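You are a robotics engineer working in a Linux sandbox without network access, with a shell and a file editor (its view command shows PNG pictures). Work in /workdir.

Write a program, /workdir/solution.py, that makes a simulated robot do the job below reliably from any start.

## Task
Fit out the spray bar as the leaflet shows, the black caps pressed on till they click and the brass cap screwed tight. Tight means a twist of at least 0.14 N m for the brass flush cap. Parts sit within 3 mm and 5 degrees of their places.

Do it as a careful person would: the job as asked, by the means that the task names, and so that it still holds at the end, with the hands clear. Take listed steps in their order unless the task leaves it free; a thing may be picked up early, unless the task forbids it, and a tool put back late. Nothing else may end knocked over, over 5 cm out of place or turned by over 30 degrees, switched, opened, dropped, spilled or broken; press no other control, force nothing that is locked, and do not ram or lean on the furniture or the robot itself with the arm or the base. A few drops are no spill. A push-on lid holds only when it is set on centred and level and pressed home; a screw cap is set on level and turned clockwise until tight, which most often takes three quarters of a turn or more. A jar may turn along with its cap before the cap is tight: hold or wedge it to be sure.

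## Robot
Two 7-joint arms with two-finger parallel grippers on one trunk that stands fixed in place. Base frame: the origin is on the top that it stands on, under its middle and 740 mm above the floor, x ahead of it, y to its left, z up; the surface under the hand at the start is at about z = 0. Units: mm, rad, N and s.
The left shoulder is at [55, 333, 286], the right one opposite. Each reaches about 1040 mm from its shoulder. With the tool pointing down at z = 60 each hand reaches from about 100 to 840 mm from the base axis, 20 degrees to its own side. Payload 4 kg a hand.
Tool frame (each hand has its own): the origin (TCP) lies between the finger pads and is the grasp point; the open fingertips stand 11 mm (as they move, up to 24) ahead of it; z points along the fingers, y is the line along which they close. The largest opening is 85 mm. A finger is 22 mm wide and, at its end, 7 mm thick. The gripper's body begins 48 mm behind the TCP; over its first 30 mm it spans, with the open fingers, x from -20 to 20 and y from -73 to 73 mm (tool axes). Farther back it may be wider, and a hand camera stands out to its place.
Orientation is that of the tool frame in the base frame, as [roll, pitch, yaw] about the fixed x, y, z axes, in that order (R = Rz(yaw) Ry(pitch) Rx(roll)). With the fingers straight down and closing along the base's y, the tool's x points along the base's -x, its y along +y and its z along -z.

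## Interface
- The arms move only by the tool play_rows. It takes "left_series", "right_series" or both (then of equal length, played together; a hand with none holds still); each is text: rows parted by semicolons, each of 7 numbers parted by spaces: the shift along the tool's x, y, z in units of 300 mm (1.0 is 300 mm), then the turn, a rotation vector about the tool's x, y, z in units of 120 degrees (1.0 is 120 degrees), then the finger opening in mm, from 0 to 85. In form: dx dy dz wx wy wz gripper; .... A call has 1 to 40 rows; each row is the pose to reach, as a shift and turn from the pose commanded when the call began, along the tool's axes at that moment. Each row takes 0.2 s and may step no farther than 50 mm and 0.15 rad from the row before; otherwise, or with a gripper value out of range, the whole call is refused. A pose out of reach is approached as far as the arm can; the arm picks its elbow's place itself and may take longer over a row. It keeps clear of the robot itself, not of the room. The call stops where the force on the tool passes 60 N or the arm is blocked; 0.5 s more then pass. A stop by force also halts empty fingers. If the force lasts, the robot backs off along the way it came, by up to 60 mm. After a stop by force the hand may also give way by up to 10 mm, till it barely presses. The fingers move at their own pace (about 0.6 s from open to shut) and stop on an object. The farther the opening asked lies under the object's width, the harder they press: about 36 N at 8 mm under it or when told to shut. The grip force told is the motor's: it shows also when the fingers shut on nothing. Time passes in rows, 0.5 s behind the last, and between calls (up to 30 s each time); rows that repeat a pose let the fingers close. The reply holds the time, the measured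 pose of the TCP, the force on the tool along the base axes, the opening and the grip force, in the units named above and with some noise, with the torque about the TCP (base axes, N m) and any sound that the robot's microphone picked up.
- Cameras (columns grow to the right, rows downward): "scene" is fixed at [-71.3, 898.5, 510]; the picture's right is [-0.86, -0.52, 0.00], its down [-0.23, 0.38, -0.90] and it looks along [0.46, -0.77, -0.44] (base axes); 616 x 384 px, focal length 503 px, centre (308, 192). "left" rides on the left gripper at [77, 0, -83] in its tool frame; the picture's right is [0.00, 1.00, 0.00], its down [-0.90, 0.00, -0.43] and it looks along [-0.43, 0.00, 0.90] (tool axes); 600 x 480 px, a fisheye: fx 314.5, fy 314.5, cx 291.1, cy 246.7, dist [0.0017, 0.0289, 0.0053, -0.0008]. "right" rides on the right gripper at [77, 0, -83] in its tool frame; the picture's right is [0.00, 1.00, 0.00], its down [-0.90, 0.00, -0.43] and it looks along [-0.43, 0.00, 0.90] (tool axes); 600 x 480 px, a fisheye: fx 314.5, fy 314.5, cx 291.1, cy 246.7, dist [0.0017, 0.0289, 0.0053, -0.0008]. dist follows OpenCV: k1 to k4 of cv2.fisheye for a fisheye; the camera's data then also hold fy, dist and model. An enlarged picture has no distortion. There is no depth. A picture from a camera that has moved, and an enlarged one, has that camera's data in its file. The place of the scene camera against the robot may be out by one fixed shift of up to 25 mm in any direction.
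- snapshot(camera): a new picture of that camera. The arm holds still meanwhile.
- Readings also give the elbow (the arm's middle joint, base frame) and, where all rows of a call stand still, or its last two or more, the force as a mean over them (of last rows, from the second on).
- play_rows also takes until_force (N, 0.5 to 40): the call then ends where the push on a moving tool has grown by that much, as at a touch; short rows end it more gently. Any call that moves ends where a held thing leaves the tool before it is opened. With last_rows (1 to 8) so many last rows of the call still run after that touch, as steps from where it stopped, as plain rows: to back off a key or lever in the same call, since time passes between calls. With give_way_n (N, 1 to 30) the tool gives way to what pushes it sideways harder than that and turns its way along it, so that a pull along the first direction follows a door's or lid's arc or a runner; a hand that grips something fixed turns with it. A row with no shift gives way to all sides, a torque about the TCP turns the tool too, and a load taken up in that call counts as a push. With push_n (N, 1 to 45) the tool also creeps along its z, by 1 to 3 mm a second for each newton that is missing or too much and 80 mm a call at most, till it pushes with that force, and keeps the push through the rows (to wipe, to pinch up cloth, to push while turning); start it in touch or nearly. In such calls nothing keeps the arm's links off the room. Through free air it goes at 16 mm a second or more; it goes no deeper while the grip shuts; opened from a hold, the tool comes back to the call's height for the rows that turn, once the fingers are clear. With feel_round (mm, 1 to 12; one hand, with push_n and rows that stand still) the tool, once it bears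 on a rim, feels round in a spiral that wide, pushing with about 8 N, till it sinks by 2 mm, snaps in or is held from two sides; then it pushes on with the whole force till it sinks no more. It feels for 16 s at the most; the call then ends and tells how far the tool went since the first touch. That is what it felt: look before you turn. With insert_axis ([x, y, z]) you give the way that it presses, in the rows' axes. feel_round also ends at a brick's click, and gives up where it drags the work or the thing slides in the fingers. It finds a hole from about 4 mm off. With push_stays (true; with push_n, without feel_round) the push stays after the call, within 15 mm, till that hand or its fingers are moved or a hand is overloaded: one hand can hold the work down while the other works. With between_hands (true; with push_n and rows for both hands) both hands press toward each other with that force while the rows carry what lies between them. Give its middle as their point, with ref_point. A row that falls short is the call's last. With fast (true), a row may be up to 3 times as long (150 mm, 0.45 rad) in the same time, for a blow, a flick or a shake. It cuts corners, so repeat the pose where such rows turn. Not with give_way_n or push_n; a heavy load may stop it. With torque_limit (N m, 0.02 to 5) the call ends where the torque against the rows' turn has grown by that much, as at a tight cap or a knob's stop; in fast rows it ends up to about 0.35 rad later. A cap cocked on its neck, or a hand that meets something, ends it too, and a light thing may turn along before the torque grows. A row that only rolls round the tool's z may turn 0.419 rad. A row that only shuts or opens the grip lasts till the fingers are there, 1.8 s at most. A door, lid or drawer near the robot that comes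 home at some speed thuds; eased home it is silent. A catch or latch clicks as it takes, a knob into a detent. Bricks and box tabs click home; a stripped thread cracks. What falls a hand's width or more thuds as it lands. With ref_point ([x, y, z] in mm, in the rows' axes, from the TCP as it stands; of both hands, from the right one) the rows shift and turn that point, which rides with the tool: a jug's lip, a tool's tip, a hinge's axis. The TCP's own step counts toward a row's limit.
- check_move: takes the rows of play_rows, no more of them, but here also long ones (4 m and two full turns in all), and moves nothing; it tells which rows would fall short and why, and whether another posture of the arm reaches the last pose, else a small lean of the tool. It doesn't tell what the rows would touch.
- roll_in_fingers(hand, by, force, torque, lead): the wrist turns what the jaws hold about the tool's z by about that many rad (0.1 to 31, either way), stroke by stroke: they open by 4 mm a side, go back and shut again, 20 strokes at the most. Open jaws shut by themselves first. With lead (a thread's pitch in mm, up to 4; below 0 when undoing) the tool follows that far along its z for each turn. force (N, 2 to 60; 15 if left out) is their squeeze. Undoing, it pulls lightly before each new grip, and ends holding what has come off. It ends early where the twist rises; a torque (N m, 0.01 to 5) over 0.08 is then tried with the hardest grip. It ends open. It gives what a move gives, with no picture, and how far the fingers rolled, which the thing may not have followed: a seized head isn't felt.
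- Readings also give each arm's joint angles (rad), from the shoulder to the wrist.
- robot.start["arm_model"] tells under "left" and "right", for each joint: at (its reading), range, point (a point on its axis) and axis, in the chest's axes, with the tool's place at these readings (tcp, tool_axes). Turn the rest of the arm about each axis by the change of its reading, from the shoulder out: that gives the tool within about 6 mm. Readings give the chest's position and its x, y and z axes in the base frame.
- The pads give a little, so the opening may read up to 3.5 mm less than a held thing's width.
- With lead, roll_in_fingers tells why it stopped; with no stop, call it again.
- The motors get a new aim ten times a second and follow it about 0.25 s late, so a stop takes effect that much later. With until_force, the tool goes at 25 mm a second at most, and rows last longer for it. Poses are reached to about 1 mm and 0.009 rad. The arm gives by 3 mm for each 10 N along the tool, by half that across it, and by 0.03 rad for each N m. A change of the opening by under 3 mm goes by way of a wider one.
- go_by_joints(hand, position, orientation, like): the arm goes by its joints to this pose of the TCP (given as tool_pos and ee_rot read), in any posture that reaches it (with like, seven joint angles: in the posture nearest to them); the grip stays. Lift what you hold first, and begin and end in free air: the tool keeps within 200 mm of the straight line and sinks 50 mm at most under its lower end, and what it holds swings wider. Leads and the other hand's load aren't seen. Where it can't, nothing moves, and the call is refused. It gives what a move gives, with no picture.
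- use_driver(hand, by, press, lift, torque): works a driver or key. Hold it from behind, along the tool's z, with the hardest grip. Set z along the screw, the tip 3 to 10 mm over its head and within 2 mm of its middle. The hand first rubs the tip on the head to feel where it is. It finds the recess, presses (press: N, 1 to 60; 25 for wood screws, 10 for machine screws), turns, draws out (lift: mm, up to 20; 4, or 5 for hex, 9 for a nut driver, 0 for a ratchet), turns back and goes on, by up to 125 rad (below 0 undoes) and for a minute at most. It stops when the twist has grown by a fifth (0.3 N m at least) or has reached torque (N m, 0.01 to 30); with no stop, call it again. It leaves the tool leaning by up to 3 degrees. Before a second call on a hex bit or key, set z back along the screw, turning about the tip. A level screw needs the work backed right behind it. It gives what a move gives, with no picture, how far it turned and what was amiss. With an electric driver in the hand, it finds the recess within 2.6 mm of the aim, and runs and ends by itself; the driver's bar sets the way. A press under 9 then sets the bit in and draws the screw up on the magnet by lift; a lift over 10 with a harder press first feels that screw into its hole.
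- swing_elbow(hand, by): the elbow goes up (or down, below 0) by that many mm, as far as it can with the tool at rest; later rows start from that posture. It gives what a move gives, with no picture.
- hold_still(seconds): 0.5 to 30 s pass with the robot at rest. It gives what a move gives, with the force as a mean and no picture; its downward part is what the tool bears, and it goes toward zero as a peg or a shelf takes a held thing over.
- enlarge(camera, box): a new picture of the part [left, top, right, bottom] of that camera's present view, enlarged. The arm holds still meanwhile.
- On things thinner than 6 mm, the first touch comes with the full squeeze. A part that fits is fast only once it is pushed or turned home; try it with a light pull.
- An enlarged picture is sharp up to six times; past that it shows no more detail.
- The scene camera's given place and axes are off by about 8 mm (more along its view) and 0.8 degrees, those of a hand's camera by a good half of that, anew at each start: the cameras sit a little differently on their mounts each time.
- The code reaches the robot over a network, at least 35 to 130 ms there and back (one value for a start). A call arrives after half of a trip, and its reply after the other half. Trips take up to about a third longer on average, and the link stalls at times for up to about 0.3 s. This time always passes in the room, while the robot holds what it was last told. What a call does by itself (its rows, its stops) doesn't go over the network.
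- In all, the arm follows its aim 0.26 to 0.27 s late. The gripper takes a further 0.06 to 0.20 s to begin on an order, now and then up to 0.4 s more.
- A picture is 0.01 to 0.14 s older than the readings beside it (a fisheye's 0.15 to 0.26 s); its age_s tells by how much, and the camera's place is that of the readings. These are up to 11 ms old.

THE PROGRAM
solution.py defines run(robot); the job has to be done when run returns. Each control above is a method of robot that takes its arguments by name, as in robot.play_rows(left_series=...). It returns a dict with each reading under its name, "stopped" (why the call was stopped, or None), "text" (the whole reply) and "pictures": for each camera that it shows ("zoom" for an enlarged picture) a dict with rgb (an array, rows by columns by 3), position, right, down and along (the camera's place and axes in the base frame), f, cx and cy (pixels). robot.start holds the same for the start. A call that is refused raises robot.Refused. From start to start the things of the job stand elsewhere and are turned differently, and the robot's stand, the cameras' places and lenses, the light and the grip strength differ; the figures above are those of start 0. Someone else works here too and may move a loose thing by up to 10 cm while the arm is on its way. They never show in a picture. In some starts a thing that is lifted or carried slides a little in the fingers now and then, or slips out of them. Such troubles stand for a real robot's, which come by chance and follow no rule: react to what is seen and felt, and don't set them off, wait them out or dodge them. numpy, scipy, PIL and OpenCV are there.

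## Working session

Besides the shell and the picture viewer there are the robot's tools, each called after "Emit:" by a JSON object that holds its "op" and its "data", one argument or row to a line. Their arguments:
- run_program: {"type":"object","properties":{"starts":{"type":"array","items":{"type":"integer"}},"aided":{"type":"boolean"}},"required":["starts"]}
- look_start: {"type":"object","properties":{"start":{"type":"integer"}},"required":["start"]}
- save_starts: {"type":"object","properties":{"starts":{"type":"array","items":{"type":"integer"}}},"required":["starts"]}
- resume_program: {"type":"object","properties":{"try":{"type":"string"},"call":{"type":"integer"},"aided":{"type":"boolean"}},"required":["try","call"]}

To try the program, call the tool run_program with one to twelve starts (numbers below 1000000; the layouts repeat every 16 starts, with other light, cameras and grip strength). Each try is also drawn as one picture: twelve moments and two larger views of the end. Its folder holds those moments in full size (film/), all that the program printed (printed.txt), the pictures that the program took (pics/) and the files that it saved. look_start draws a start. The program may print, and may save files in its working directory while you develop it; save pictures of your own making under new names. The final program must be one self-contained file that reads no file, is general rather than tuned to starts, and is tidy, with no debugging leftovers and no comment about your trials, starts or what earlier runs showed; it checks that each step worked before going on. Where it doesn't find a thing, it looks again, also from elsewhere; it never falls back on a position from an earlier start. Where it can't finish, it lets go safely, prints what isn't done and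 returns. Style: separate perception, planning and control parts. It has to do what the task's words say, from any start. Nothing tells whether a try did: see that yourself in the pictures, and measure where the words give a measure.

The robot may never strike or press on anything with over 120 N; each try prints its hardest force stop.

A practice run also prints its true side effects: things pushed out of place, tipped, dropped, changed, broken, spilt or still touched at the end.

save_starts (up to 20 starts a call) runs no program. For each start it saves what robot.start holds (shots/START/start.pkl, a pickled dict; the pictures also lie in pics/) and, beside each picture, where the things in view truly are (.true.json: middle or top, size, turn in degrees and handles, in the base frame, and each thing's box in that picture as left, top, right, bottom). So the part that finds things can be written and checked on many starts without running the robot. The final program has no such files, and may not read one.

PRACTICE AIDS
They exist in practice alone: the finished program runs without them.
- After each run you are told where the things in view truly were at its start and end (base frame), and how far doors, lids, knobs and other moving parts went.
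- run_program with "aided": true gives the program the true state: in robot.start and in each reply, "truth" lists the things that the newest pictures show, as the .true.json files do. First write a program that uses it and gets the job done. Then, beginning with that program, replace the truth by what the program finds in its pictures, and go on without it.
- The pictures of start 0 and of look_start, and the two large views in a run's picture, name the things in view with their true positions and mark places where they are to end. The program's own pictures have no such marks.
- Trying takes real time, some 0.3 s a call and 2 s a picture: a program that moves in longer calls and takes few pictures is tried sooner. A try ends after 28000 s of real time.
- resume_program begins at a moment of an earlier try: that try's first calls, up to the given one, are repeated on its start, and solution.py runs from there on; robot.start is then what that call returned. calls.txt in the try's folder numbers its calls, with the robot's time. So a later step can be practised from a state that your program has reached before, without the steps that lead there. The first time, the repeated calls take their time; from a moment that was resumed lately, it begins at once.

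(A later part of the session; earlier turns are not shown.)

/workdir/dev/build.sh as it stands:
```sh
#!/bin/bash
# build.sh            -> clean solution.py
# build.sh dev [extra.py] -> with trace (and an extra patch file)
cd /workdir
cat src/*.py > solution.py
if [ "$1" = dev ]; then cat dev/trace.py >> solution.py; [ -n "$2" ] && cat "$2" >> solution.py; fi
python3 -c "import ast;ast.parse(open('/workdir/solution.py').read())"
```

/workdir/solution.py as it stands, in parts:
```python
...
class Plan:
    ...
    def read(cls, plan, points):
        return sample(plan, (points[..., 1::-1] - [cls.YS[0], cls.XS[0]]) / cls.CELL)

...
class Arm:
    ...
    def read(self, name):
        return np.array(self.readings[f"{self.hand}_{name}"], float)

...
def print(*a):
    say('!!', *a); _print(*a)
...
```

Emit:
{"op": "run_program", "data": {
  "starts": [1002,1023,1024,1025,1026,1027,1028,1029,1030,1031,1032,1034]
}}

```text
start 1002: the program ran to its end; ended at 741 s after 505 calls; force stops 0; side effects: none; picture: runs/033_start1002/film.png
truly, at the start (base frame, mm): nozzle strainer middle [162.0, 282.0, 15.0], turned 124.0 degrees; red nozzle tip middle [217.0, -153.0, 13.0], turned -109.0 degrees; nozzle strainer middle [375.0, 108.0, 15.0], turned -99.0 degrees; blue nozzle tip middle [383.0, 46.0, 13.0], turned 152.0 degrees; nozzle strainer middle [94.0, 513.0, 15.0], turned -77.0 degrees; yellow nozzle tip middle [204.0, -110.0, 13.0], turned 149.0 degrees; nozzle strainer middle [354.0, 540.0, 8.0], turned -72.0 degrees; blue nozzle tip middle [384.0, -271.0, 13.0], turned 157.0 degrees; nozzle strainer middle [314.0, 285.0, 15.0], turned 128.0 degrees; red nozzle tip middle [308.0, 12.0, 13.0], turned -31.0 degrees; quick cap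 middle [342.0, 234.0, 13.0], turned -146.0 degrees; quick cap middle [226.0, 397.0, 13.0], turned 116.0 degrees; quick cap middle [484.0, 531.0, 13.0], turned 88.0 degrees; quick cap middle [311.0, 173.0, 13.0], turned -10.0 degrees; quick cap middle [178.0, 89.0, 13.0], turned 169.0 degrees; brass flush cap middle [132.0, -132.0, 11.0], turned -44.0 degrees
truly, at the end (base frame, mm): red nozzle tip middle [214.0, 245.0, 79.0], turned 76.0 degrees; blue nozzle tip middle [215.0, 108.0, 79.0], turned 153.0 degrees; yellow nozzle tip middle [215.0, 153.0, 79.0], turned 179.0 degrees; blue nozzle tip middle [214.0, 199.0, 79.0], turned -113.0 degrees; red nozzle tip middle [215.0, 60.0, 79.0], turned -20.0 degrees; quick cap middle [215.0, 153.0, 67.0], turned -145.0 degrees; quick cap middle [215.0, 199.0, 67.0], turned 26.0 degrees; quick cap middle [215.0, 245.0, 67.0], turned 133.0 degrees; quick cap middle [215.0, 107.0, 67.0], turned -13.0 degrees; quick cap middle [215.0, 61.0, 67.0], turned 78.0 degrees; brass flush cap middle [215.0, 15.0, 65.0], turned -28.0 degrees; strainer holder middle [317.0, 459.0, 12.0], turned -84.0 degrees
The spray bar is fitted out; the brass cap took a twist of 0.25 N m.
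sim 741 s, real 1137 s, cpu 124 s, calls 505

start 1023: the program ran to its end; ended at 808 s after 574 calls; force stops 0; side effects: none; picture: runs/033_start1023/film.png
truly, at the start (base frame, mm): nozzle strainer middle [274.0, 387.0, 15.0], turned -88.0 degrees; red nozzle tip middle [284.0, -173.0, 13.0], turned -62.0 degrees; nozzle strainer middle [290.0, 333.0, 15.0], turned -84.0 degrees; blue nozzle tip middle [372.0, 191.0, 13.0], turned -155.0 degrees; nozzle strainer middle [200.0, 276.0, 15.0], turned -127.0 degrees; yellow nozzle tip middle [301.0, -98.0, 13.0], turned 47.0 degrees; nozzle strainer middle [383.0, 307.0, 15.0], turned 178.0 degrees; blue nozzle tip middle [257.0, 171.0, 13.0], turned -40.0 degrees; nozzle strainer middle [431.0, 196.0, 15.0], turned 38.0 degrees; red nozzle tip middle [367.0, -81.0, 13.0], turned 157.0 degrees; quick cap middle [538.0, 567.0, 13.0], turned 101.0 degrees; quick cap middle [414.0, 140.0, 13.0], turned -102.0 degrees; quick cap middle [460.0, 290.0, 13.0], turned 153.0 degrees; quick cap middle [241.0, 79.0, 13.0], turned -126.0 degrees; quick cap middle [226.0, -73.0, 13.0], turned -3.0 degrees; brass flush cap middle [566.0, -141.0, 11.0], turned -52.0 degrees
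truly, at the end (base frame, mm): red nozzle tip middle [315.0, 295.0, 79.0], turned -60.0 degrees; blue nozzle tip middle [315.0, 157.0, 79.0], turned -80.0 degrees; yellow nozzle tip middle [314.0, 203.0, 79.0], turned 48.0 degrees; blue nozzle tip middle [315.0, 249.0, 79.0], turned 35.0 degrees; red nozzle tip middle [315.0, 111.0, 79.0], turned 157.0 degrees; quick cap middle [315.0, 295.0, 67.0], turned 102.0 degrees; quick cap middle [315.0, 203.0, 67.0], turned -103.0 degrees; quick cap middle [315.0, 249.0, 67.0], turned 152.0 degrees; quick cap middle [315.0, 111.0, 67.0], turned -67.0 degrees; quick cap middle [315.0, 157.0, 67.0], turned -3.0 degrees; brass flush cap middle [315.0, 65.0, 65.0], turned -144.0 degrees; strainer holder middle [435.0, 480.0, 12.0], turned -90.0 degrees
Trying again: the brass cap slipped out of the fingers
Trying again: the brass cap slipped out of the fingers
The spray bar is fitted out; the brass cap took a twist of 0.26 N m.
sim 808 s, real 1315 s, cpu 141 s, calls 574

start 1024: the program ran to its end; ended at 689 s after 528 calls; force stops 0; side effects: none; picture: runs/033_start1024/film.png
truly, at the start (base frame, mm): nozzle strainer middle [532.0, 480.0, 15.0], turned -9.0 degrees; red nozzle tip middle [490.0, -219.0, 13.0], turned 134.0 degrees; nozzle strainer middle [389.0, 185.0, 15.0], turned 126.0 degrees; blue nozzle tip middle [222.0, -199.0, 13.0], turned -164.0 degrees; nozzle strainer middle [472.0, 269.0, 15.0], turned 165.0 degrees; yellow nozzle tip middle [181.0, 162.0, 13.0], turned 44.0 degrees; nozzle strainer middle [524.0, 426.0, 15.0], turned -73.0 degrees; blue nozzle tip middle [493.0, -63.0, 13.0], turned -25.0 degrees; nozzle strainer middle [192.0, 446.0, 15.0], turned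 -54.0 degrees; red nozzle tip middle [399.0, 14.0, 13.0], turned 171.0 degrees; quick cap middle [455.0, 141.0, 13.0], turned -102.0 degrees; quick cap middle [366.0, 130.0, 13.0], turned -6.0 degrees; quick cap middle [263.0, 141.0, 13.0], turned -171.0 degrees; quick cap middle [435.0, 78.0, 13.0], turned -97.0 degrees; quick cap middle [232.0, 55.0, 13.0], turned -85.0 degrees; brass flush cap middle [252.0, -157.0, 11.0], turned 177.0 degrees
truly, at the end (base frame, mm): red nozzle tip middle [315.0, 246.0, 79.0], turned -106.0 degrees; blue nozzle tip middle [315.0, 199.0, 79.0], turned 66.0 degrees; nozzle strainer middle [315.0, 245.0, 59.0], turned 166.0 degrees; yellow nozzle tip middle [315.0, 152.0, 79.0], turned 15.0 degrees; blue nozzle tip middle [315.0, 106.0, 79.0], turned 37.0 degrees; red nozzle tip middle [315.0, 61.0, 79.0], turned 171.0 degrees; quick cap middle [315.0, 245.0, 67.0], turned -104.0 degrees; quick cap middle [315.0, 107.0, 67.0], turned 84.0 degrees; quick cap middle [315.0, 199.0, 67.0], turned -78.0 degrees; quick cap middle [315.0, 153.0, 67.0], turned -98.0 degrees; quick cap middle [315.0, 61.0, 67.0], turned -114.0 degrees; brass flush cap middle [315.0, 15.0, 65.0], turned 164.0 degrees; strainer holder middle [435.0, 430.0, 12.0], turned -90.0 degrees
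The spray bar is fitted out; the brass cap took a twist of 0.22 N m.
sim 689 s, real 1109 s, cpu 116 s, calls 528

start 1025: the program ran to its end; ended at 715 s after 513 calls; force stops 0; side effects: none; picture: runs/033_start1025/film.png
truly, at the start (base frame, mm): nozzle strainer middle [134.0, 269.0, 15.0], turned -98.0 degrees; red nozzle tip middle [313.0, -265.0, 13.0], turned 115.0 degrees; nozzle strainer middle [176.0, 272.0, 15.0], turned 36.0 degrees; blue nozzle tip middle [435.0, -68.0, 13.0], turned -116.0 degrees; nozzle strainer middle [345.0, 346.0, 15.0], turned -131.0 degrees; yellow nozzle tip middle [196.0, 96.0, 13.0], turned -77.0 degrees; nozzle strainer middle [368.0, 236.0, 9.0], turned 96.0 degrees; blue nozzle tip middle [323.0, -97.0, 13.0], turned -17.0 degrees; nozzle strainer middle [364.0, 115.0, 15.0], turned 177.0 degrees; red nozzle tip middle [351.0, -40.0, 13.0], turned -9.0 degrees; quick cap middle [574.0, 509.0, 13.0], turned -170.0 degrees; quick cap middle [126.0, 29.0, 13.0], turned -105.0 degrees; quick cap middle [304.0, 511.0, 13.0], turned -24.0 degrees; quick cap middle [371.0, 44.0, 13.0], turned 105.0 degrees; quick cap middle [522.0, -290.0, 13.0], turned 126.0 degrees; brass flush cap middle [121.0, -223.0, 11.0], turned -2.0 degrees
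truly, at the end (base frame, mm): red nozzle tip middle [265.0, 196.0, 79.0], turned -49.0 degrees; blue nozzle tip middle [265.0, 149.0, 79.0], turned -86.0 degrees; yellow nozzle tip middle [265.0, 103.0, 79.0], turned -27.0 degrees; blue nozzle tip middle [265.0, 57.0, 79.0], turned -16.0 degrees; red nozzle tip middle [266.0, 11.0, 79.0], turned -9.0 degrees; quick cap middle [265.0, 195.0, 67.0], turned -167.0 degrees; quick cap middle [265.0, 57.0, 67.0], turned -18.0 degrees; quick cap middle [265.0, 149.0, 67.0], turned -23.0 degrees; quick cap middle [265.0, 11.0, 67.0], turned 89.0 degrees; quick cap middle [265.0, 103.0, 67.0], turned 126.0 degrees; brass flush cap middle [265.0, -35.0, 65.0], turned 23.0 degrees; strainer holder middle [405.0, 312.0, 12.0], turned -87.0 degrees; nozzle holder middle [385.0, -220.0, 8.0], turned -90.0 degrees
The spray bar is fitted out; the brass cap took a twist of 0.26 N m.
sim 715 s, real 1154 s, cpu 121 s, calls 513

start 1026: the program ran to its end; ended at 860 s after 608 calls; force stops 0; side effects: none; picture: runs/033_start1026/film.png
truly, at the start (base frame, mm): red nozzle tip middle [531.0, -347.0, 13.0], turned 3.0 degrees; nozzle strainer middle [425.0, -53.0, 15.0], turned 102.0 degrees; blue nozzle tip middle [274.0, -433.0, 13.0], turned 65.0 degrees; nozzle strainer middle [101.0, 220.0, 15.0], turned -108.0 degrees; yellow nozzle tip middle [136.0, -151.0, 13.0], turned 157.0 degrees; nozzle strainer middle [265.0, 213.0, 15.0], turned 123.0 degrees; blue nozzle tip middle [407.0, -134.0, 13.0], turned -137.0 degrees; nozzle strainer middle [282.0, 30.0, 15.0], turned 55.0 degrees; red nozzle tip middle [541.0, -244.0, 13.0], turned 146.0 degrees; quick cap middle [122.0, 111.0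, 13.0], turned -24.0 degrees; quick cap middle [326.0, 444.0, 13.0], turned -170.0 degrees; quick cap middle [180.0, 262.0, 13.0], turned -165.0 degrees; quick cap middle [224.0, -57.0, 13.0], turned 38.0 degrees; quick cap middle [321.0, -206.0, 13.0], turned 109.0 degrees; brass flush cap middle [299.0, -344.0, 11.0], turned -140.0 degrees; nozzle holder middle [435.0, -320.0, 8.0], turned -90.0 degrees
truly, at the end (base frame, mm): red nozzle tip middle [315.0, 95.0, 79.0], turned 110.0 degrees; blue nozzle tip middle [315.0, 50.0, 79.0], turned 49.0 degrees; yellow nozzle tip middle [315.0, 3.0, 79.0], turned -52.0 degrees; blue nozzle tip middle [314.0, -43.0, 79.0], turned -136.0 degrees; red nozzle tip middle [315.0, -89.0, 79.0], turned 146.0 degrees; quick cap middle [315.0, 95.0, 67.0], turned -23.0 degrees; quick cap middle [315.0, 49.0, 67.0], turned -166.0 degrees; quick cap middle [315.0, 3.0, 67.0], turned 173.0 degrees; quick cap middle [315.0, -43.0, 67.0], turned -37.0 degrees; quick cap middle [315.0, -89.0, 67.0], turned 109.0 degrees; brass flush cap middle [315.0, -135.0, 65.0], turned -95.0 degrees; nozzle holder middle [435.0, -320.0, 8.0], turned -90.0 degrees; strainer holder middle [435.0, 280.0, 12.0], turned -90.0 degrees
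Trying again: the yellow tip slipped out of the fingers
Trying again: the red tip slipped out of the fingers
Trying again: what looked like a black cap is none
The spray bar is fitted out; the brass cap took a twist of 0.26 N m.
sim 860 s, real 1329 s, cpu 170 s, calls 608

start 1027: the program ran to its end; ended at 713 s after 535 calls; force stops 0; side effects: none; picture: runs/033_start1027/film.png
truly, at the start (base frame, mm): nozzle strainer middle [558.0, 437.0, 15.0], turned 157.0 degrees; red nozzle tip middle [324.0, -165.0, 13.0], turned -112.0 degrees; nozzle strainer middle [330.0, 448.0, 15.0], turned -102.0 degrees; blue nozzle tip middle [246.0, -41.0, 13.0], turned -119.0 degrees; nozzle strainer middle [383.0, 213.0, 15.0], turned 155.0 degrees; yellow nozzle tip middle [343.0, -10.0, 13.0], turned -152.0 degrees; nozzle strainer middle [453.0, 199.0, 15.0], turned 28.0 degrees; blue nozzle tip middle [506.0, -89.0, 13.0], turned -92.0 degrees; nozzle strainer middle [413.0, 284.0, 15.0], turned 147.0 degrees; red nozzle tip middle [289.0, -58.0, 13.0], turned -6.0 degrees; quick cap middle [418.0, 104.0, 13.0], turned 112.0 degrees; quick cap middle [192.0, 336.0, 13.0], turned 36.0 degrees; quick cap middle [280.0, 375.0, 13.0], turned 17.0 degrees; quick cap middle [266.0, 199.0, 13.0], turned 119.0 degrees; quick cap middle [119.0, -73.0, 13.0], turned -57.0 degrees; brass flush cap middle [332.0, -300.0, 11.0], turned -161.0 degrees
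truly, at the end (base frame, mm): red nozzle tip middle [315.0, 296.0, 79.0], turned -112.0 degrees; blue nozzle tip middle [315.0, 158.0, 79.0], turned -147.0 degrees; yellow nozzle tip middle [315.0, 203.0, 79.0], turned -150.0 degrees; blue nozzle tip middle [315.0, 249.0, 79.0], turned -92.0 degrees; nozzle strainer middle [314.0, 249.0, 59.0], turned 147.0 degrees; red nozzle tip middle [315.0, 111.0, 79.0], turned -6.0 degrees; quick cap middle [315.0, 111.0, 67.0], turned 112.0 degrees; quick cap middle [315.0, 249.0, 67.0], turned -74.0 degrees; quick cap middle [315.0, 295.0, 67.0], turned -43.0 degrees; quick cap middle [315.0, 203.0, 67.0], turned 29.0 degrees; quick cap middle [315.0, 157.0, 67.0], turned -164.0 degrees; brass flush cap middle [315.0, 65.0, 65.0], turned -177.0 degrees; strainer holder middle [435.0, 480.0, 12.0], turned -90.0 degrees
Trying again: the black cap is not under the hand
The spray bar is fitted out; the brass cap took a twist of 0.25 N m.
sim 713 s, real 1215 s, cpu 123 s, calls 535

start 1028: the program ran to its end; ended at 766 s after 565 calls; force stops 0; side effects: none; picture: runs/033_start1028/film.png
truly, at the start (base frame, mm): nozzle strainer middle [309.0, 405.0, 15.0], turned -131.0 degrees; red nozzle tip middle [263.0, -217.0, 13.0], turned 54.0 degrees; nozzle strainer middle [136.0, 264.0, 15.0], turned 5.0 degrees; blue nozzle tip middle [524.0, -310.0, 13.0], turned 50.0 degrees; nozzle strainer middle [355.0, 6.0, 15.0], turned 78.0 degrees; yellow nozzle tip middle [415.0, 143.0, 13.0], turned -162.0 degrees; nozzle strainer middle [152.0, 180.0, 15.0], turned -15.0 degrees; blue nozzle tip middle [218.0, -240.0, 13.0], turned 32.0 degrees; nozzle strainer middle [312.0, 323.0, 15.0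], turned 104.0 degrees; red nozzle tip middle [427.0, 27.0, 13.0], turned -23.0 degrees; quick cap middle [281.0, 238.0, 13.0], turned -12.0 degrees; quick cap middle [383.0, 549.0, 13.0], turned 154.0 degrees; quick cap middle [364.0, 126.0, 13.0], turned -109.0 degrees; quick cap middle [146.0, 27.0, 13.0], turned 2.0 degrees; quick cap middle [318.0, -361.0, 13.0], turned 86.0 degrees; brass flush cap middle [281.0, -288.0, 11.0], turned -17.0 degrees
truly, at the end (base frame, mm): quick cap middle [265.0, 99.0, 67.0], turned 47.0 degrees; quick cap middle [265.0, 53.0, 67.0], turned 154.0 degrees; quick cap middle [265.0, 145.0, 67.0], turned -108.0 degrees; quick cap middle [265.0, 7.0, 67.0], turned 46.0 degrees; quick cap middle [265.0, -39.0, 67.0], turned 131.0 degrees; brass flush cap middle [265.0, -85.0, 65.0], turned 97.0 degrees; strainer holder middle [385.0, 330.0, 12.0], turned -90.0 degrees; nozzle holder middle [385.0, -270.0, 8.0], turned -90.0 degrees
Trying again: the fingers missed the strainer
Trying again: the brass cap slipped out of the fingers
The spray bar is fitted out; the brass cap took a twist of 0.25 N m.
sim 766 s, real 1217 s, cpu 128 s, calls 565

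start 1029: the program ran to its end; ended at 687 s after 534 calls; force stops 0; side effects: none; picture: runs/033_start1029/film.png
truly, at the start (base frame, mm): nozzle strainer middle [264.0, 434.0, 15.0], turned -156.0 degrees; red nozzle tip middle [402.0, 106.0, 13.0], turned -118.0 degrees; nozzle strainer middle [197.0, 102.0, 15.0], turned 26.0 degrees; blue nozzle tip middle [115.0, -65.0, 13.0], turned -154.0 degrees; nozzle strainer middle [323.0, 390.0, 15.0], turned -68.0 degrees; yellow nozzle tip middle [556.0, -273.0, 13.0], turned 139.0 degrees; nozzle strainer middle [445.0, 537.0, 15.0], turned -21.0 degrees; blue nozzle tip middle [280.0, -343.0, 13.0], turned -160.0 degrees; nozzle strainer middle [527.0, 326.0, 15.0], turned 124.0 degrees; red nozzle tip middle [531.0, -228.0, 13.0], turned 76.0 degrees; quick cap middle [388.0, 53.0, 13.0], turned -46.0 degrees; quick cap middle [219.0, 38.0, 13.0], turned -134.0 degrees; quick cap middle [233.0, 187.0, 13.0], turned -82.0 degrees; quick cap middle [223.0, -302.0, 13.0], turned -155.0 degrees; quick cap middle [405.0, -10.0, 13.0], turned -59.0 degrees; brass flush cap middle [492.0, -446.0, 11.0], turned -6.0 degrees
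truly, at the end (base frame, mm): red nozzle tip middle [315.0, 146.0, 79.0], turned -117.0 degrees; blue nozzle tip middle [315.0, 7.0, 79.0], turned 149.0 degrees; nozzle strainer middle [315.0, 146.0, 59.0], turned -68.0 degrees; yellow nozzle tip middle [315.0, 54.0, 79.0], turned 78.0 degrees; blue nozzle tip middle [315.0, 100.0, 79.0], turned 126.0 degrees; red nozzle tip middle [315.0, -39.0, 79.0], turned 91.0 degrees; quick cap middle [315.0, 7.0, 67.0], turned -106.0 degrees; quick cap middle [315.0, 53.0, 67.0], turned -166.0 degrees; quick cap middle [315.0, 145.0, 67.0], turned -99.0 degrees; quick cap middle [315.0, 99.0, 67.0], turned 119.0 degrees; quick cap middle [315.0, -39.0, 67.0], turned -75.0 degrees; brass flush cap middle [315.0, -85.0, 65.0], turned 0.0 degrees; strainer holder middle [435.0, 330.0, 12.0], turned -90.0 degrees; nozzle holder middle [435.0, -270.0, 8.0], turned -90.0 degrees
The spray bar is fitted out; the brass cap took a twist of 0.21 N m.
sim 687 s, real 1153 s, cpu 119 s, calls 534

start 1030: the program ran to its end; ended at 678 s after 514 calls; force stops 0; side effects: none; picture: runs/033_start1030/film.png
truly, at the start (base frame, mm): nozzle strainer middle [242.0, 246.0, 15.0], turned -35.0 degrees; red nozzle tip middle [493.0, -119.0, 9.0], turned 129.0 degrees; nozzle strainer middle [354.0, 111.0, 21.0], turned -51.0 degrees; blue nozzle tip middle [301.0, -302.0, 13.0], turned -57.0 degrees; nozzle strainer middle [234.0, 373.0, 15.0], turned 154.0 degrees; yellow nozzle tip middle [340.0, -144.0, 13.0], turned 54.0 degrees; nozzle strainer middle [144.0, 30.0, 15.0], turned -68.0 degrees; blue nozzle tip middle [404.0, -15.0, 13.0], turned -34.0 degrees; nozzle strainer middle [236.0, 101.0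, 15.0], turned -61.0 degrees; red nozzle tip middle [108.0, -97.0, 13.0], turned 54.0 degrees; quick cap middle [500.0, 474.0, 13.0], turned -54.0 degrees; quick cap middle [116.0, 195.0, 13.0], turned 134.0 degrees; quick cap middle [431.0, 138.0, 13.0], turned 76.0 degrees; quick cap middle [264.0, -176.0, 13.0], turned 60.0 degrees; quick cap middle [276.0, 10.0, 13.0], turned 36.0 degrees; brass flush cap middle [421.0, 79.0, 11.0], turned -124.0 degrees
truly, at the end (base frame, mm): red nozzle tip middle [315.0, 145.0, 79.0], turned -70.0 degrees; blue nozzle tip middle [315.0, 98.0, 79.0], turned -25.0 degrees; yellow nozzle tip middle [315.0, 54.0, 79.0], turned 60.0 degrees; blue nozzle tip middle [315.0, 7.0, 79.0], turned -34.0 degrees; red nozzle tip middle [315.0, -40.0, 79.0], turned 38.0 degrees; quick cap middle [315.0, 53.0, 67.0], turned -39.0 degrees; quick cap middle [315.0, 99.0, 67.0], turned 149.0 degrees; quick cap middle [315.0, 145.0, 67.0], turned 75.0 degrees; quick cap middle [315.0, -39.0, 67.0], turned 60.0 degrees; quick cap middle [315.0, 7.0, 67.0], turned -53.0 degrees; brass flush cap middle [315.0, -85.0, 65.0], turned -124.0 degrees; strainer holder middle [435.0, 330.0, 12.0], turned -90.0 degrees; nozzle holder middle [474.0, -242.0, 8.0], turned -71.0 degrees
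The spray bar is fitted out; the brass cap took a twist of 0.33 N m.
sim 678 s, real 1141 s, cpu 129 s, calls 514

start 1031: the program ran to its end; ended at 751 s after 533 calls; force stops 0; side effects: none; picture: runs/033_start1031/film.png
truly, at the start (base frame, mm): nozzle strainer middle [451.0, 618.0, 15.0], turned 18.0 degrees; red nozzle tip middle [317.0, -397.0, 13.0], turned -179.0 degrees; nozzle strainer middle [260.0, 421.0, 15.0], turned 150.0 degrees; blue nozzle tip middle [251.0, -309.0, 13.0], turned -111.0 degrees; nozzle strainer middle [188.0, 258.0, 15.0], turned 6.0 degrees; yellow nozzle tip middle [369.0, 90.0, 13.0], turned 158.0 degrees; nozzle strainer middle [95.0, 227.0, 15.0], turned -120.0 degrees; blue nozzle tip middle [131.0, 181.0, 13.0], turned -69.0 degrees; nozzle strainer middle [371.0, 357.0, 9.0], turned 47.0 degrees; red nozzle tip middle [53.0, -79.0, 13.0], turned 9.0 degrees; quick cap middle [362.0, 159.0, 13.0], turned 56.0 degrees; quick cap middle [301.0, 108.0, 13.0], turned 168.0 degrees; quick cap middle [315.0, 325.0, 13.0], turned -111.0 degrees; quick cap middle [192.0, 167.0, 13.0], turned -39.0 degrees; quick cap middle [280.0, -104.0, 13.0], turned -146.0 degrees; brass flush cap middle [570.0, -154.0, 11.0], turned 152.0 degrees
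truly, at the end (base frame, mm): red nozzle tip middle [265.0, 244.0, 79.0], turned -165.0 degrees; blue nozzle tip middle [265.0, 106.0, 79.0], turned 110.0 degrees; nozzle strainer middle [265.0, 245.0, 59.0], turned -50.0 degrees; yellow nozzle tip middle [265.0, 152.0, 79.0], turned 158.0 degrees; blue nozzle tip middle [266.0, 199.0, 79.0], turned -88.0 degrees; red nozzle tip middle [265.0, 60.0, 79.0], turned -19.0 degrees; quick cap middle [265.0, 199.0, 67.0], turned 56.0 degrees; quick cap middle [265.0, 61.0, 67.0], turned -103.0 degrees; quick cap middle [265.0, 245.0, 67.0], turned 101.0 degrees; quick cap middle [265.0, 153.0, 67.0], turned -113.0 degrees; quick cap middle [265.0, 107.0, 67.0], turned -145.0 degrees; brass flush cap middle [265.0, 15.0, 65.0], turned 108.0 degrees; strainer holder middle [411.0, 394.0, 12.0], turned -98.0 degrees
The spray bar is fitted out; the brass cap took a twist of 0.25 N m.
sim 751 s, real 1218 s, cpu 127 s, calls 533

start 1032: the program ran to its end; ended at 747 s after 517 calls; force stops 0; side effects: none; picture: runs/033_start1032/film.png
truly, at the start (base frame, mm): nozzle strainer middle [557.0, 468.0, 15.0], turned 102.0 degrees; red nozzle tip middle [378.0, -419.0, 13.0], turned 29.0 degrees; nozzle strainer middle [551.0, 372.0, 15.0], turned -172.0 degrees; blue nozzle tip middle [346.0, -370.0, 13.0], turned 4.0 degrees; nozzle strainer middle [146.0, 330.0, 15.0], turned -116.0 degrees; yellow nozzle tip middle [266.0, 94.0, 13.0], turned 152.0 degrees; nozzle strainer middle [425.0, -21.0, 15.0], turned -153.0 degrees; blue nozzle tip middle [273.0, -230.0, 13.0], turned 130.0 degrees; nozzle strainer middle [430.0, 73.0, 15.0], turned 79.0 degrees; red nozzle tip middle [603.0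, -145.0, 13.0], turned -82.0 degrees; quick cap middle [192.0, 89.0, 13.0], turned -60.0 degrees; quick cap middle [127.0, 273.0, 13.0], turned -106.0 degrees; quick cap middle [238.0, 187.0, 13.0], turned 91.0 degrees; quick cap middle [357.0, -72.0, 13.0], turned 153.0 degrees; quick cap middle [169.0, -228.0, 13.0], turned -57.0 degrees; brass flush cap middle [184.0, 27.0, 11.0], turned 157.0 degrees
truly, at the end (base frame, mm): nozzle strainer middle [315.0, 150.0, 59.0], turned 95.0 degrees; red nozzle tip middle [315.0, 196.0, 79.0], turned 29.0 degrees; blue nozzle tip middle [315.0, 150.0, 79.0], turned 10.0 degrees; yellow nozzle tip middle [315.0, 104.0, 79.0], turned -88.0 degrees; blue nozzle tip middle [315.0, 58.0, 79.0], turned 145.0 degrees; red nozzle tip middle [315.0, 12.0, 79.0], turned -99.0 degrees; quick cap middle [315.0, 57.0, 67.0], turned -78.0 degrees; quick cap middle [315.0, 149.0, 67.0], turned -136.0 degrees; quick cap middle [315.0, 195.0, 67.0], turned 165.0 degrees; quick cap middle [315.0, 11.0, 67.0], turned 107.0 degrees; quick cap middle [315.0, 103.0, 67.0], turned 166.0 degrees; brass flush cap middle [315.0, -35.0, 65.0], turned 136.0 degrees; strainer holder middle [435.0, 380.0, 12.0], turned -90.0 degrees; nozzle holder middle [435.0, -220.0, 8.0], turned -90.0 degrees
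The spray bar is fitted out; the brass cap took a twist of 0.26 N m.
sim 747 s, real 1227 s, cpu 127 s, calls 517

start 1034: the program ran to its end; ended at 780 s after 546 calls; force stops 0; side effects: none; picture: runs/033_start1034/film.png
truly, at the start (base frame, mm): nozzle strainer middle [162.0, 282.0, 15.0], turned 124.0 degrees; red nozzle tip middle [217.0, -153.0, 13.0], turned -109.0 degrees; nozzle strainer middle [375.0, 108.0, 15.0], turned -99.0 degrees; blue nozzle tip middle [383.0, 46.0, 13.0], turned 152.0 degrees; nozzle strainer middle [94.0, 513.0, 15.0], turned -77.0 degrees; yellow nozzle tip middle [204.0, -110.0, 13.0], turned 149.0 degrees; nozzle strainer middle [354.0, 540.0, 8.0], turned -72.0 degrees; blue nozzle tip middle [384.0, -271.0, 13.0], turned 157.0 degrees; nozzle strainer middle [314.0, 285.0, 15.0], turned 128.0 degrees; red nozzle tip middle [308.0, 12.0, 13.0], turned -31.0 degrees; quick cap middle [342.0, 234.0, 13.0], turned -146.0 degrees; quick cap middle [226.0, 397.0, 13.0], turned 116.0 degrees; quick cap middle [484.0, 531.0, 13.0], turned 88.0 degrees; quick cap middle [311.0, 173.0, 13.0], turned -10.0 degrees; quick cap middle [178.0, 89.0, 13.0], turned 169.0 degrees; brass flush cap middle [132.0, -132.0, 11.0], turned -44.0 degrees
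truly, at the end (base frame, mm): red nozzle tip middle [215.0, 246.0, 79.0], turned 76.0 degrees; blue nozzle tip middle [215.0, 108.0, 79.0], turned -171.0 degrees; nozzle strainer middle [215.0, 245.0, 59.0], turned 170.0 degrees; yellow nozzle tip middle [215.0, 153.0, 79.0], turned 178.0 degrees; blue nozzle tip middle [215.0, 200.0, 79.0], turned -99.0 degrees; red nozzle tip middle [215.0, 62.0, 79.0], turned -21.0 degrees; quick cap middle [215.0, 61.0, 67.0], turned -146.0 degrees; quick cap middle [215.0, 199.0, 67.0], turned 25.0 degrees; quick cap middle [215.0, 153.0, 67.0], turned 87.0 degrees; quick cap middle [215.0, 107.0, 67.0], turned -11.0 degrees; quick cap middle [215.0, 245.0, 67.0], turned -88.0 degrees; brass flush cap middle [215.0, 15.0, 65.0], turned -18.0 degrees; strainer holder middle [317.0, 459.0, 12.0], turned -84.0 degrees
Trying again: the strainer is not under the hand
Trying again: a blue tip is no longer where it was
The spray bar is fitted out; the brass cap took a twist of 0.27 N m.
sim 780 s, real 1221 s, cpu 133 s, calls 546
```

```bash
cd /workdir; ls runs/033_start1028/film; ls runs/033_start1028/pics | tail -8; grep -h "find_bar\|orient_bar" runs/033_*/log.txt | awk '{printf "%s %s %s %s | ", $1,$2,$3,$4} NR%2==0{print ""}'; cat dev/stats.py | head -40; cd dev; python3 stats.py '033_*'
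```

```text
00_0s.png
01_26s.png
02_67s.png
03_107s.png
04_134s.png
05_196s.png
06_245s.png
07_341s.png
08_425s.png
09_527s.png
10_723s.png
11_766s.png
496_zoom.json
496_zoom.png
500_zoom.json
500_zoom.png
507_zoom.json
507_zoom.png
608_zoom.json
608_zoom.png
find_bar Bar[219. 140.] 1.5708 | orient_bar Bar[214.4 130.84] 4.7146 | 
find_bar Bar[320.5 178. ] | orient_bar Bar[314.73 180.55] 4.7129 | 
find_bar Bar[318.5 128. ] | orient_bar Bar[314.05 129.51] 4.7126 | 
find_bar Bar[266.5 72.5] 1.5708 | orient_bar Bar[264.02 79.74] 4.7112 | 
find_bar Bar[309.5 -18. ] | orient_bar Bar[314.79 -20.08] 4.7172 | 
find_bar Bar[309.5 178.5] 1.5788 | orient_bar Bar[313.99 179.92] 4.7127 | 
find_bar Bar[262.5 28. ] | orient_bar Bar[264.86 28.88] 4.7126 | 
find_bar Bar[317. 32.] 1.5708 | orient_bar Bar[315.3 29.89] 4.7119 | 
find_bar Bar[316.5 32.5] 1.5708 | orient_bar Bar[315.28 29.8 ] | 
find_bar Bar[269.5 124. ] | orient_bar Bar[265.45 130.38] 4.7135 | 
find_bar Bar[321.5 80. ] | orient_bar Bar[315.09 79.88] 4.7144 | 
find_bar Bar[218.5 132. ] | orient_bar Bar[214.5 130.55] 4.7123 | 
import sys,re,glob,numpy as np
from collections import defaultdict
Q=defaultdict(list); ev=defaultdict(int)
for pat in sys.argv[1:]:
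  for r in sorted(glob.glob(f'/workdir/runs/{pat}')):
    L=open(r+'/log.txt').read().split('\n'); name=r.split('_start')[1]
    for i,s in enumerate(L):
        m=re.search(r'(locate|fit_on_port) Fit\(part=([a-z ]+)\[([^\]]*)\]\[([^\]]*)\], quality=([\d.]+)',s)
        if m: Q[m[1],m[2]].append((float(m[5]),name,i,float(m[3].split()[2])))
        m=re.search(r'fit_held_part q ([\d.]+)',s)
        if m: Q['held',''].append((float(m[1]),name,i,0))
        if 'feel_round' in s: ev['feel',name]+=1
        if 'fall short' in s: ev['short',name]+=1
        if 'go_b' in s: ev['joints',name]+=1
        if 'thud' in s: ev['thud',name]+=1
        if "'stopped'" in s and 'until_force' not in s and 'torque_limit' not in s and 'feel_round' not in s and 'held thing' not in s: print(name,i,s[:260])
        m=re.search(r'LETGO \w+ ([a-z ]+) \d foot-port \[([^\]]*)\]',s)
        if m:
            v=np.array(m[2].split(),float)
            if np.hypot(*v[:2])<8: Q['letgo z',m[1]].append((-v[2],name,i,np.hypot(*v[:2])))
for k,v in sorted(Q.items()):
    v.sort(); print(k,len(v),'median %.2f'%v[len(v)//2][0],' worst:',' '.join('%.2f@%s:%d'%x[:3] for x in v[:5]), ' z/xy max %.1f'%max(x[3] for x in v))
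for kind in ('feel','short','joints','thud'): print(kind,{k[1]:n for k,n in ev.items() if k[0]==kind})
('fit_on_port', 'black cap') 120 median 0.70  worst: 0.42@1032:443 0.49@1031:533 0.52@1026:620 0.55@1026:573 0.56@1030:534  z/xy max 54.5
('fit_on_port', 'blue tip') 48 median 0.92  worst: 0.52@1002:353 0.71@1025:356 0.79@1031:340 0.84@1026:234 0.85@1029:353  z/xy max 69.2
('fit_on_port', 'brass cap') 25 median 0.75  worst: 0.28@1026:736 0.57@1023:711 0.61@1031:650 0.62@1032:631 0.63@1034:661  z/xy max 58.0
('fit_on_port', 'red tip') 48 median 0.89  worst: 0.52@1030:282 0.57@1029:230 0.60@1024:348 0.65@1002:354 0.67@1032:345  z/xy max 68.3
('fit_on_port', 'strainer') 120 median 0.83  worst: 0.64@1031:191 0.66@1028:104 0.68@1025:117 0.77@1032:136 0.78@1028:134  z/xy max 46.1
('fit_on_port', 'yellow tip') 24 median 0.90  worst: 0.72@1031:377 0.79@1024:350 0.82@1025:240 0.83@1025:362 0.85@1034:322  z/xy max 69.0
('held', '') 403 median 0.93  worst: 0.43@1023:150 0.47@1024:364 0.49@1029:368 0.59@1027:403 0.68@1027:463  z/xy max 0.0
('letgo z', 'black cap') 60 median -54.00  worst: -54.40@1023:489 -54.40@1026:512 -54.30@1023:431 -54.30@1029:380 -54.30@1030:521  z/xy max 2.2
('letgo z', 'blue tip') 24 median -66.40  worst: -66.90@1029:313 -66.70@1002:260 -66.70@1024:308 -66.60@1024:280 -66.60@1025:320  z/xy max 1.4
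('letgo z', 'brass cap') 12 median -58.60  worst: -59.00@1029:537 -58.90@1002:538 -58.90@1025:540 -58.90@1032:541 -58.80@1030:560  z/xy max 1.6
('letgo z', 'red tip') 24 median -66.60  worst: -69.70@1030:306 -68.60@1026:443 -67.10@1023:333 -67.10@1034:348 -67.00@1031:307  z/xy max 1.4
('letgo z', 'strainer') 60 median -44.10  worst: -46.20@1002:194 -45.60@1029:80 -45.40@1032:79 -45.30@1034:215 -45.20@1034:99  z/xy max 3.5
('letgo z', 'yellow tip') 13 median -66.60  worst: -81.80@1026:254 -69.50@1026:307 -69.20@1030:336 -67.20@1025:236 -66.70@1029:341  z/xy max 3.3
('locate', 'black cap') 123 median 0.87  worst: 0.00@1026:578 0.02@1027:358 0.47@1024:360 0.74@1002:451 0.74@1034:452  z/xy max 0.0
('locate', 'blue tip') 48 median 0.95  worst: 0.79@1023:239 0.87@1002:245 0.87@1034:275 0.87@1034:361 0.89@1028:350  z/xy max -0.0
('locate', 'brass cap') 34 median 0.89  worst: 0.71@1002:519 0.73@1024:512 0.83@1034:551 0.83@1032:524 0.83@1031:546  z/xy max 21.0
('locate', 'red tip') 54 median 0.94  worst: 0.89@1025:249 0.90@1029:212 0.91@1024:239 0.91@1026:354 0.91@1002:217  z/xy max 11.9
('locate', 'strainer') 126 median 0.92  worst: 0.00@1034:70 0.65@1031:123 0.75@1034:192 0.76@1002:175 0.80@1031:119  z/xy max 6.2
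('locate', 'yellow tip') 28 median 0.95  worst: 0.90@1032:213 0.91@1031:238 0.92@1025:221 0.93@1026:245 0.93@1034:303  z/xy max 11.9
feel {'1002': 1, '1024': 2, '1025': 2, '1026': 1, '1027': 1, '1028': 1, '1029': 1, '1030': 1, '1031': 1, '1032': 6, '1034': 3}
short {'1028': 12}
joints {'1002': 2, '1025': 2, '1026': 1, '1028': 5, '1031': 1, '1032': 1, '1034': 4}
thud {}
```

View /workdir/runs/033_start1028/film.png

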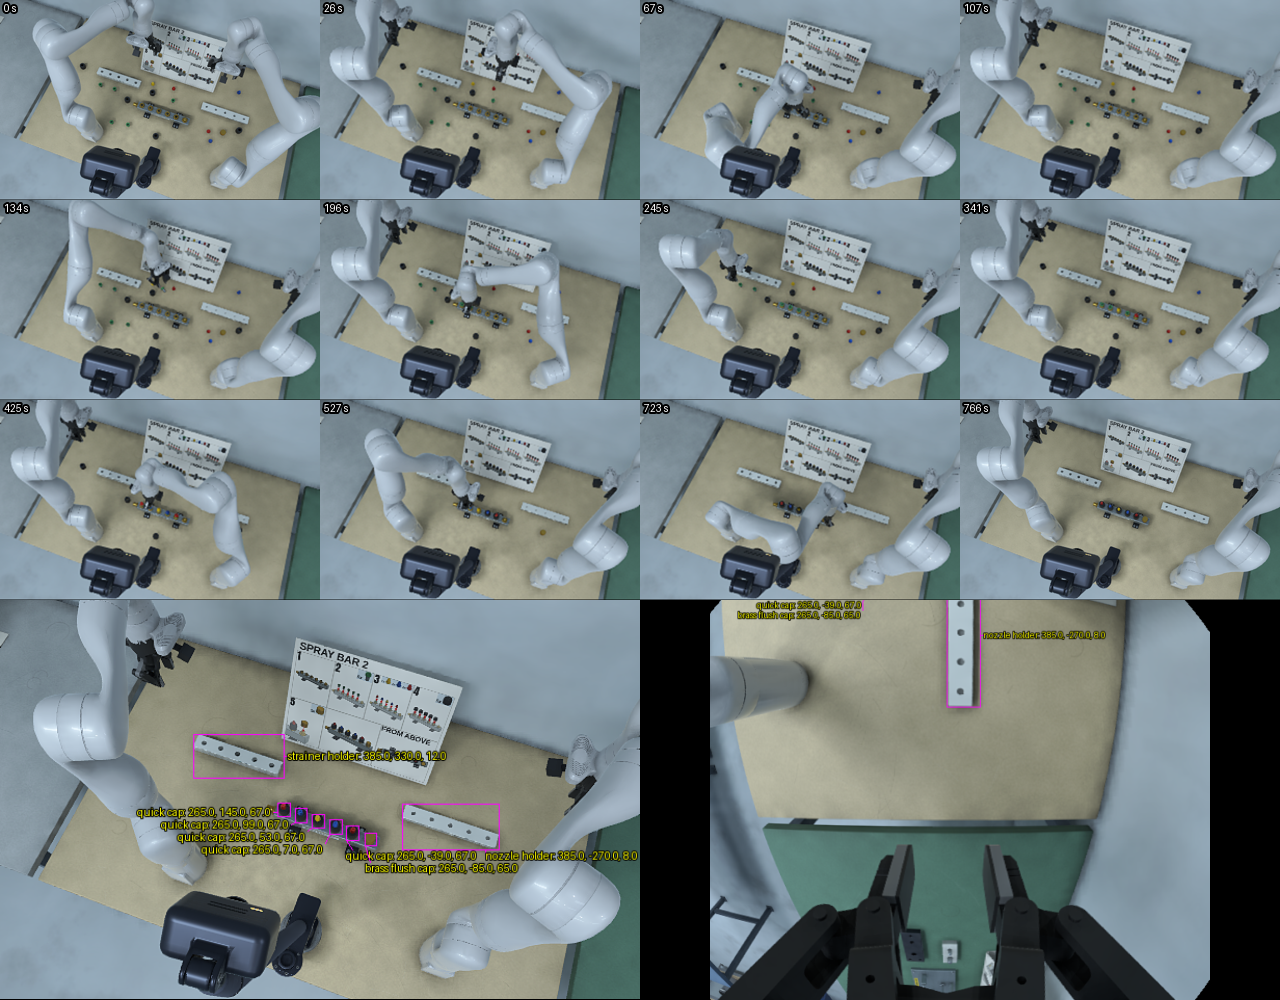

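```bash
cd /workdir; sed -n 728,745p runs/033_start1026/log.txt | cut -c1-190; echo ----; grep -n "fall short" runs/033_start1028/log.txt | cut -c1-230 | head -12; echo ---; grep -n -B9 -A3 "missed the" runs/033_start1028/log.txt | cut -c1-200 | head -40
```

```text
593   t=842.4 play r 3  [ 315.5 -135.5   85.2] [-58.7  -0.2  -0.2] F [0.1, -0.8, 2.4] T [-0.03, -0.01, 0.26] w 26.8 41.7 q [-0.2  1.2 -1.6  2.2  1.2  1.4  0.1] 
594   t=843.5 play r 3  [ 315.5 -135.4   85.2] [-59.3  -0.3  -0.2] F [1.1, -2.0, 0.7] T [0.02, 0.02, 0.23] w 26.8 41.8 q [-0.2  1.2 -1.6  2.2  1.2  1.4  0.1] 
595   t=844.7 play r 3  [ 315.4 -135.4   85.2] [-60.3  -0.3  -0.2] F [1.0, -3.2, -0.2] T [0.02, -0.05, 0.21] w 26.8 41.8 q [-0.2  1.2 -1.6  2.2  1.2  1.4  0.1] 
596   t=845.9 play r 3  [ 315.4 -135.4   85.2] [-60.9  -0.3  -0.1] F [0.2, -0.2, -0.5] T [0.02, 0.0, 0.18] w 26.8 41.7 q [-0.2  1.2 -1.6  2.2  1.2  1.4  0.1] 
597   t=847.1 play r 3  [ 315.4 -135.4   85.2] [-61.4  -0.3  -0.1] F [-0.2, -0.7, -0.3] T [0.01, -0.03, 0.33] w 26.8 41.9 q [-0.2  1.2 -1.6  2.2  1.2  1.4  0.1] 
598   t=848.1 play r 1  [ 315.4 -135.4   85.2] [-61.9  -0.3  -0.1] F [0.4, 0.3, 0.1] T [0.05, 0.0, -0.01] w 35.0 0.0 q [-0.2  1.2 -1.6  2.2  1.2  1.4  0.1] 
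< screw 0.255 0.4s
599   t=849.1 play r 2  [ 315.  -135.5  135.6] [-61.9  -0.2  -0.1] F [1.2, -0.2, -0.4] T [0.01, 0.02, -0.01] w 35.0 0.1 q [-0.2  1.1 -1.7  2.1  1.1  1.4  0.2] 
600     enlarge {'camera': 'right', 'box': [222, 188, 345, 312]}
      fit_on_port Fit(part=brass cap[ 315.3 -135.3   53.5][-0.02 -0.01  1.  ], quality=0.2788839340209961) 0.1s
602   t=852.1 play r 11  [ 316.6 -134.8  134.6] [-132.1   -0.1    0. ] F [0.0, -0.1, -0.2] T [0.0, -0.01, 0.0] w 35.0 0.0 q [-0.3  0.9 -1.5  2.1  1.   1.2 -0.9] 
603     enlarge {'camera': 'right', 'box': [218, 191, 342, 314]}
      fit_on_port Fit(part=brass cap[ 315.3 -135.2   53.5][-0.02 -0.    1.  ], quality=0.7755494713783264) 0.1s
604   t=853.3 play r 1  [ 316.5 -134.8  134.5] [-132.1   -0.1    0. ] F [0.6, 0.0, 0.1] T [-0.05, -0.04, 0.0] w 41.2 0.0 q [-0.3  0.9 -1.5  2.1  1.   1.2 -0.9] 
605   t=854.1 play r 1  [ 316.  -135.4  149.6] [-132.1    0.     0. ] F [-0.3, -0.1, -0.2] T [0.01, -0.04, 0.03] w 41.2 0.0 q [-0.3  0.9 -1.5  2.1  0.9  1.2 -0.9] 
606   t=857.2 swin r 1 {'by': 200} [ 315.8 -135.3  149.3] [-132.    -0.1    0. ] F [0.0, 0.9, 0.5] T [-0.03, -0.01, 0.0] w 41.2 0.1 q [ 0.4  0.3 -0.3  2.1  0.1  0.7  0. ] {'right hand out of
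608   t=860.1 play r 10  [ 370.9 -442.7  379.9] [-90.    0.4  -0. ] F [0.4, 0.1, -0.5] T [-0.02, 0.06, 0.0] w 41.2 0.1 q [-0.3  0.   0.   1.6 -0.   1.5  1.9] 
!! The spray bar is fitted out; the brass cap took a twist of 0.26 N m.
----
584:463     check right hand would fall short: row 10, 11, 12, 13, 14, 15, 16, 17, 18, 19, 20, 21, 22, 23, 24 (row 10: joint 1 at its end (1 is at the shoulder); short by 23.0 mm and 0.0 rad; another posture of the arm
585:464     check right hand would fall short: row 17, 18, 19, 20, 21, 22, 23, 24 (row 17: joint 1 at its end (1 is at the shoulder); short by 11.0 mm and 0.0 rad; another posture of the arm reaches the last pose)
586:465     check right hand would fall short: row 12, 13, 14, 15, 16, 17, 18, 19, 20, 21, 22, 23, 24, 25, 26 (row 12: joint 1 at its end (1 is at the shoulder); short by 19.0 mm and 0.0 rad; another posture of the arm
587:466     check right hand would fall short: row 12, 13, 14, 15, 16, 17, 18, 19, 20, 21, 22, 23, 24, 25, 26 (row 12: joint 1 at its end (1 is at the shoulder); short by 24.0 mm and 0.0 rad; another posture of the arm
588:467     check right hand would fall short: row 10, 11, 12, 13, 14, 15, 16, 17, 18, 19, 20, 21, 22, 23, 24 (row 10: joint 1 at its end (1 is at the shoulder); short by 23.0 mm and 0.0 rad; another posture of the arm
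589:468     check right hand would fall short: row 10, 11, 12, 13, 14, 15, 16, 17, 18, 19, 20, 21, 22, 23, 24 (row 10: joint 1 at its end (1 is at the shoulder); short by 23.0 mm and 0.0 rad; another posture of the arm
590:469     check right hand would fall short: row 17, 18, 19, 20, 21, 22, 23, 24 (row 17: joint 1 at its end (1 is at the shoulder); short by 11.0 mm and 0.0 rad; another posture of the arm reaches the last pose)
591:470     check right hand would fall short: row 12, 13, 14, 15, 16, 17, 18, 19, 20, 21, 22, 23, 24, 25, 26 (row 12: joint 1 at its end (1 is at the shoulder); short by 21.0 mm and 0.017 rad; another posture of the a
592:471     check right hand would fall short: row 10, 11, 12, 13, 14, 15, 16, 17, 18, 19, 20, 21, 22, 23, 24 (row 10: joint 1 at its end (1 is at the shoulder); short by 23.0 mm and 0.0 rad; another posture of the arm
593:472     check right hand would fall short: row 17, 18, 19, 20, 21, 22, 23, 24 (row 17: joint 1 at its end (1 is at the shoulder); short by 11.0 mm and 0.0 rad; another posture of the arm reaches the last pose)
594:473     check right hand would fall short: row 12, 13, 14, 15, 16, 17, 18, 19, 20, 21, 22, 23, 24, 25, 26 (row 12: joint 1 at its end (1 is at the shoulder); short by 24.0 mm and 0.0 rad; another posture of the arm
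595:474     check right hand would fall short: row 12, 13, 14, 15, 16, 17, 18, 19, 20, 21, 22, 23, 24, 25, 26 (row 12: joint 1 at its end (1 is at the shoulder); short by 21.0 mm and 0.017 rad; another posture of the a
---
64-68     enlarge {'camera': 'left', 'box': [235, 72, 344, 181]}
65-      locate Fit(part=strainer[356.5   6.2   0. ][-0. -0.  1.], quality=0.9199852347373962) 0.6s
66-< plan ('left', Grasp(hand='left', pose=[356.5   6.2  44.1][90.  0.  0.], held=strainer[ 0.   0.  44.1][ 0.  0. -1.], width=19.5, opening=33.5, way_out=array([0., 0., 1.])), Placing(pose=[265.5   7
67-70   t=115.8 play l 4  [355.7   6.3  80.3] [90.  -0.1  0.2] F [0.1, 0.2, 0.0] T [0.01, 0.0, -0.02] w 33.0 0.0 q [ 0.6  0.6 -0.3  1.8  0.3  0.7  0.5] 
68-71     enlarge {'camera': 'left', 'box': [232, 202, 346, 315]}
69-      locate Fit(part=strainer[356.    6.4  -0. ][-0.  0.  1.], quality=0.8827061057090759) 1.1s
70-72   t=119.3 play l 8 {'until_force': 5} [356.3   7.1  44.1] [90.1  0.5 -0.1] F [-0.8, -0.3, -0.2] T [-0.02, -0.02, -0.02] w 33.0 0.0 q [ 0.6  0.7 -0.3  1.9  0.3  0.6  0.5] 
71-73   t=120.5 play l 1  [356.2   7.   44.2] [90.1  0.3 -0.5] F [0.8, -0.2, -0.4] T [-0.01, 0.01, -0.02] w 0.1 30.1 q [ 0.7  0.7 -0.3  1.9  0.3  0.6  0.5] 
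72-74   t=121.7 play l 1  [356.3   7.   44.1] [90.1  0.5 -0.1] F [-0.4, -0.5, 0.6] T [0.0, -0.02, -0.01] w 34.1 0.1 q [ 0.6  0.7 -0.3  1.9  0.3  0.6  0.5] 
73:!! Trying again: the fingers missed the strainer
74-75   t=122.6 play l 1  [356.4   7.   45.3] [90.1  0.4 -0.3] F [-0.4, -0.1, 0.1] T [-0.01, 0.02, 0.0] w 40.0 0.0 q [ 0.6  0.7 -0.3  1.9  0.3  0.6  0.5] 
75-76   t=124.3 play l 5  [356.8   6.7 150.8] [90.1  0.4 -0.4] F [0.5, -0.3, 0.3] T [0.02, 0.0, 0.03] w 40.0 0.1 q [ 0.6  0.5 -0.3  1.8  0.2  0.9  0.5] 
76-77   t=125.7 play l 4  [357.5   6.1 230.2] [90.2  0.4 -0.3] F [1.5, 0.5, 0.2] T [-0.01, 0.03, -0.01] w 40.0 0.1 q [ 0.6  0.4 -0.4  1.6  0.2  1.1  0.6] 
```

```bash
cd /workdir; dev/build.sh; awk 'length>120{print FILENAME": "FNR}' solution.py; wc -l solution.py; grep -n -i "trial\|debug\|pickle\|open(\|TODO\|start [0-9]\|run [0-9]\|truth" solution.py; python3 - <<'EOF'
import ast,re
src=open('/workdir/solution.py').read(); t=ast.parse(src)
names=set()
for n in ast.walk(t):
    if isinstance(n,(ast.FunctionDef,ast.ClassDef)): names.add(n.name)
    if isinstance(n,(ast.Import,ast.ImportFrom)): names|={a.asname or a.name for a in n.names}
for n in t.body:
    if isinstance(n,ast.Assign): names|={x.id for tt in n.targets for x in ast.walk(tt) if isinstance(x,ast.Name)}
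print('used once only:',[n for n in sorted(names) if len(re.findall(r'\b'+re.escape(n)+r'\b',src))<2])
EOF
md5sum solution.py; cp solution.py /tmp/solution_034.py; cp -r src /tmp/src_034; grep -n "#" solution.py | grep -v "====\|# ----" | cut -c1-170
```

```text
2538 solution.py
used once only: []
092d24f1edf23d31c1c2d30869b006d0  solution.py
19:# Geometry: the parts, the bar, the things around it and the hand
125:# The leaflet's steps: which part goes on which port, counted from the inlet.
135:# Heights of a part's foot over the table: where it clears what it goes on to, where the close fit
136:# begins, where it can no longer fall off, when it has been set on, and when pressed or screwed home.
251:# The hand camera's place and axes (right, down, along) in the tool frame, as drawn.
279:# Perception: cameras, colours, the bar, the things around it and the parts
286:# How much a pixel looks like a thing, from log red/green (a), log green/blue (b) and log
287:# brightness (l), each taken against the table's.
441:                # Straight edges bend in a fisheye, so the body is drawn as many small cells.
549:    # The brass inlet can pass for a port; the feet tell where the row most likely begins.
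750:    # A black cap is the core of a dark patch that, with its hole filled, is as thick as a cap and no larger.
1188:# Planning: reach, clear ways, holds on a part and poses to look from
1813:# Control: the arms and the job
2182:        # From straight above, a black cap's glossy sides mirror the table.
```

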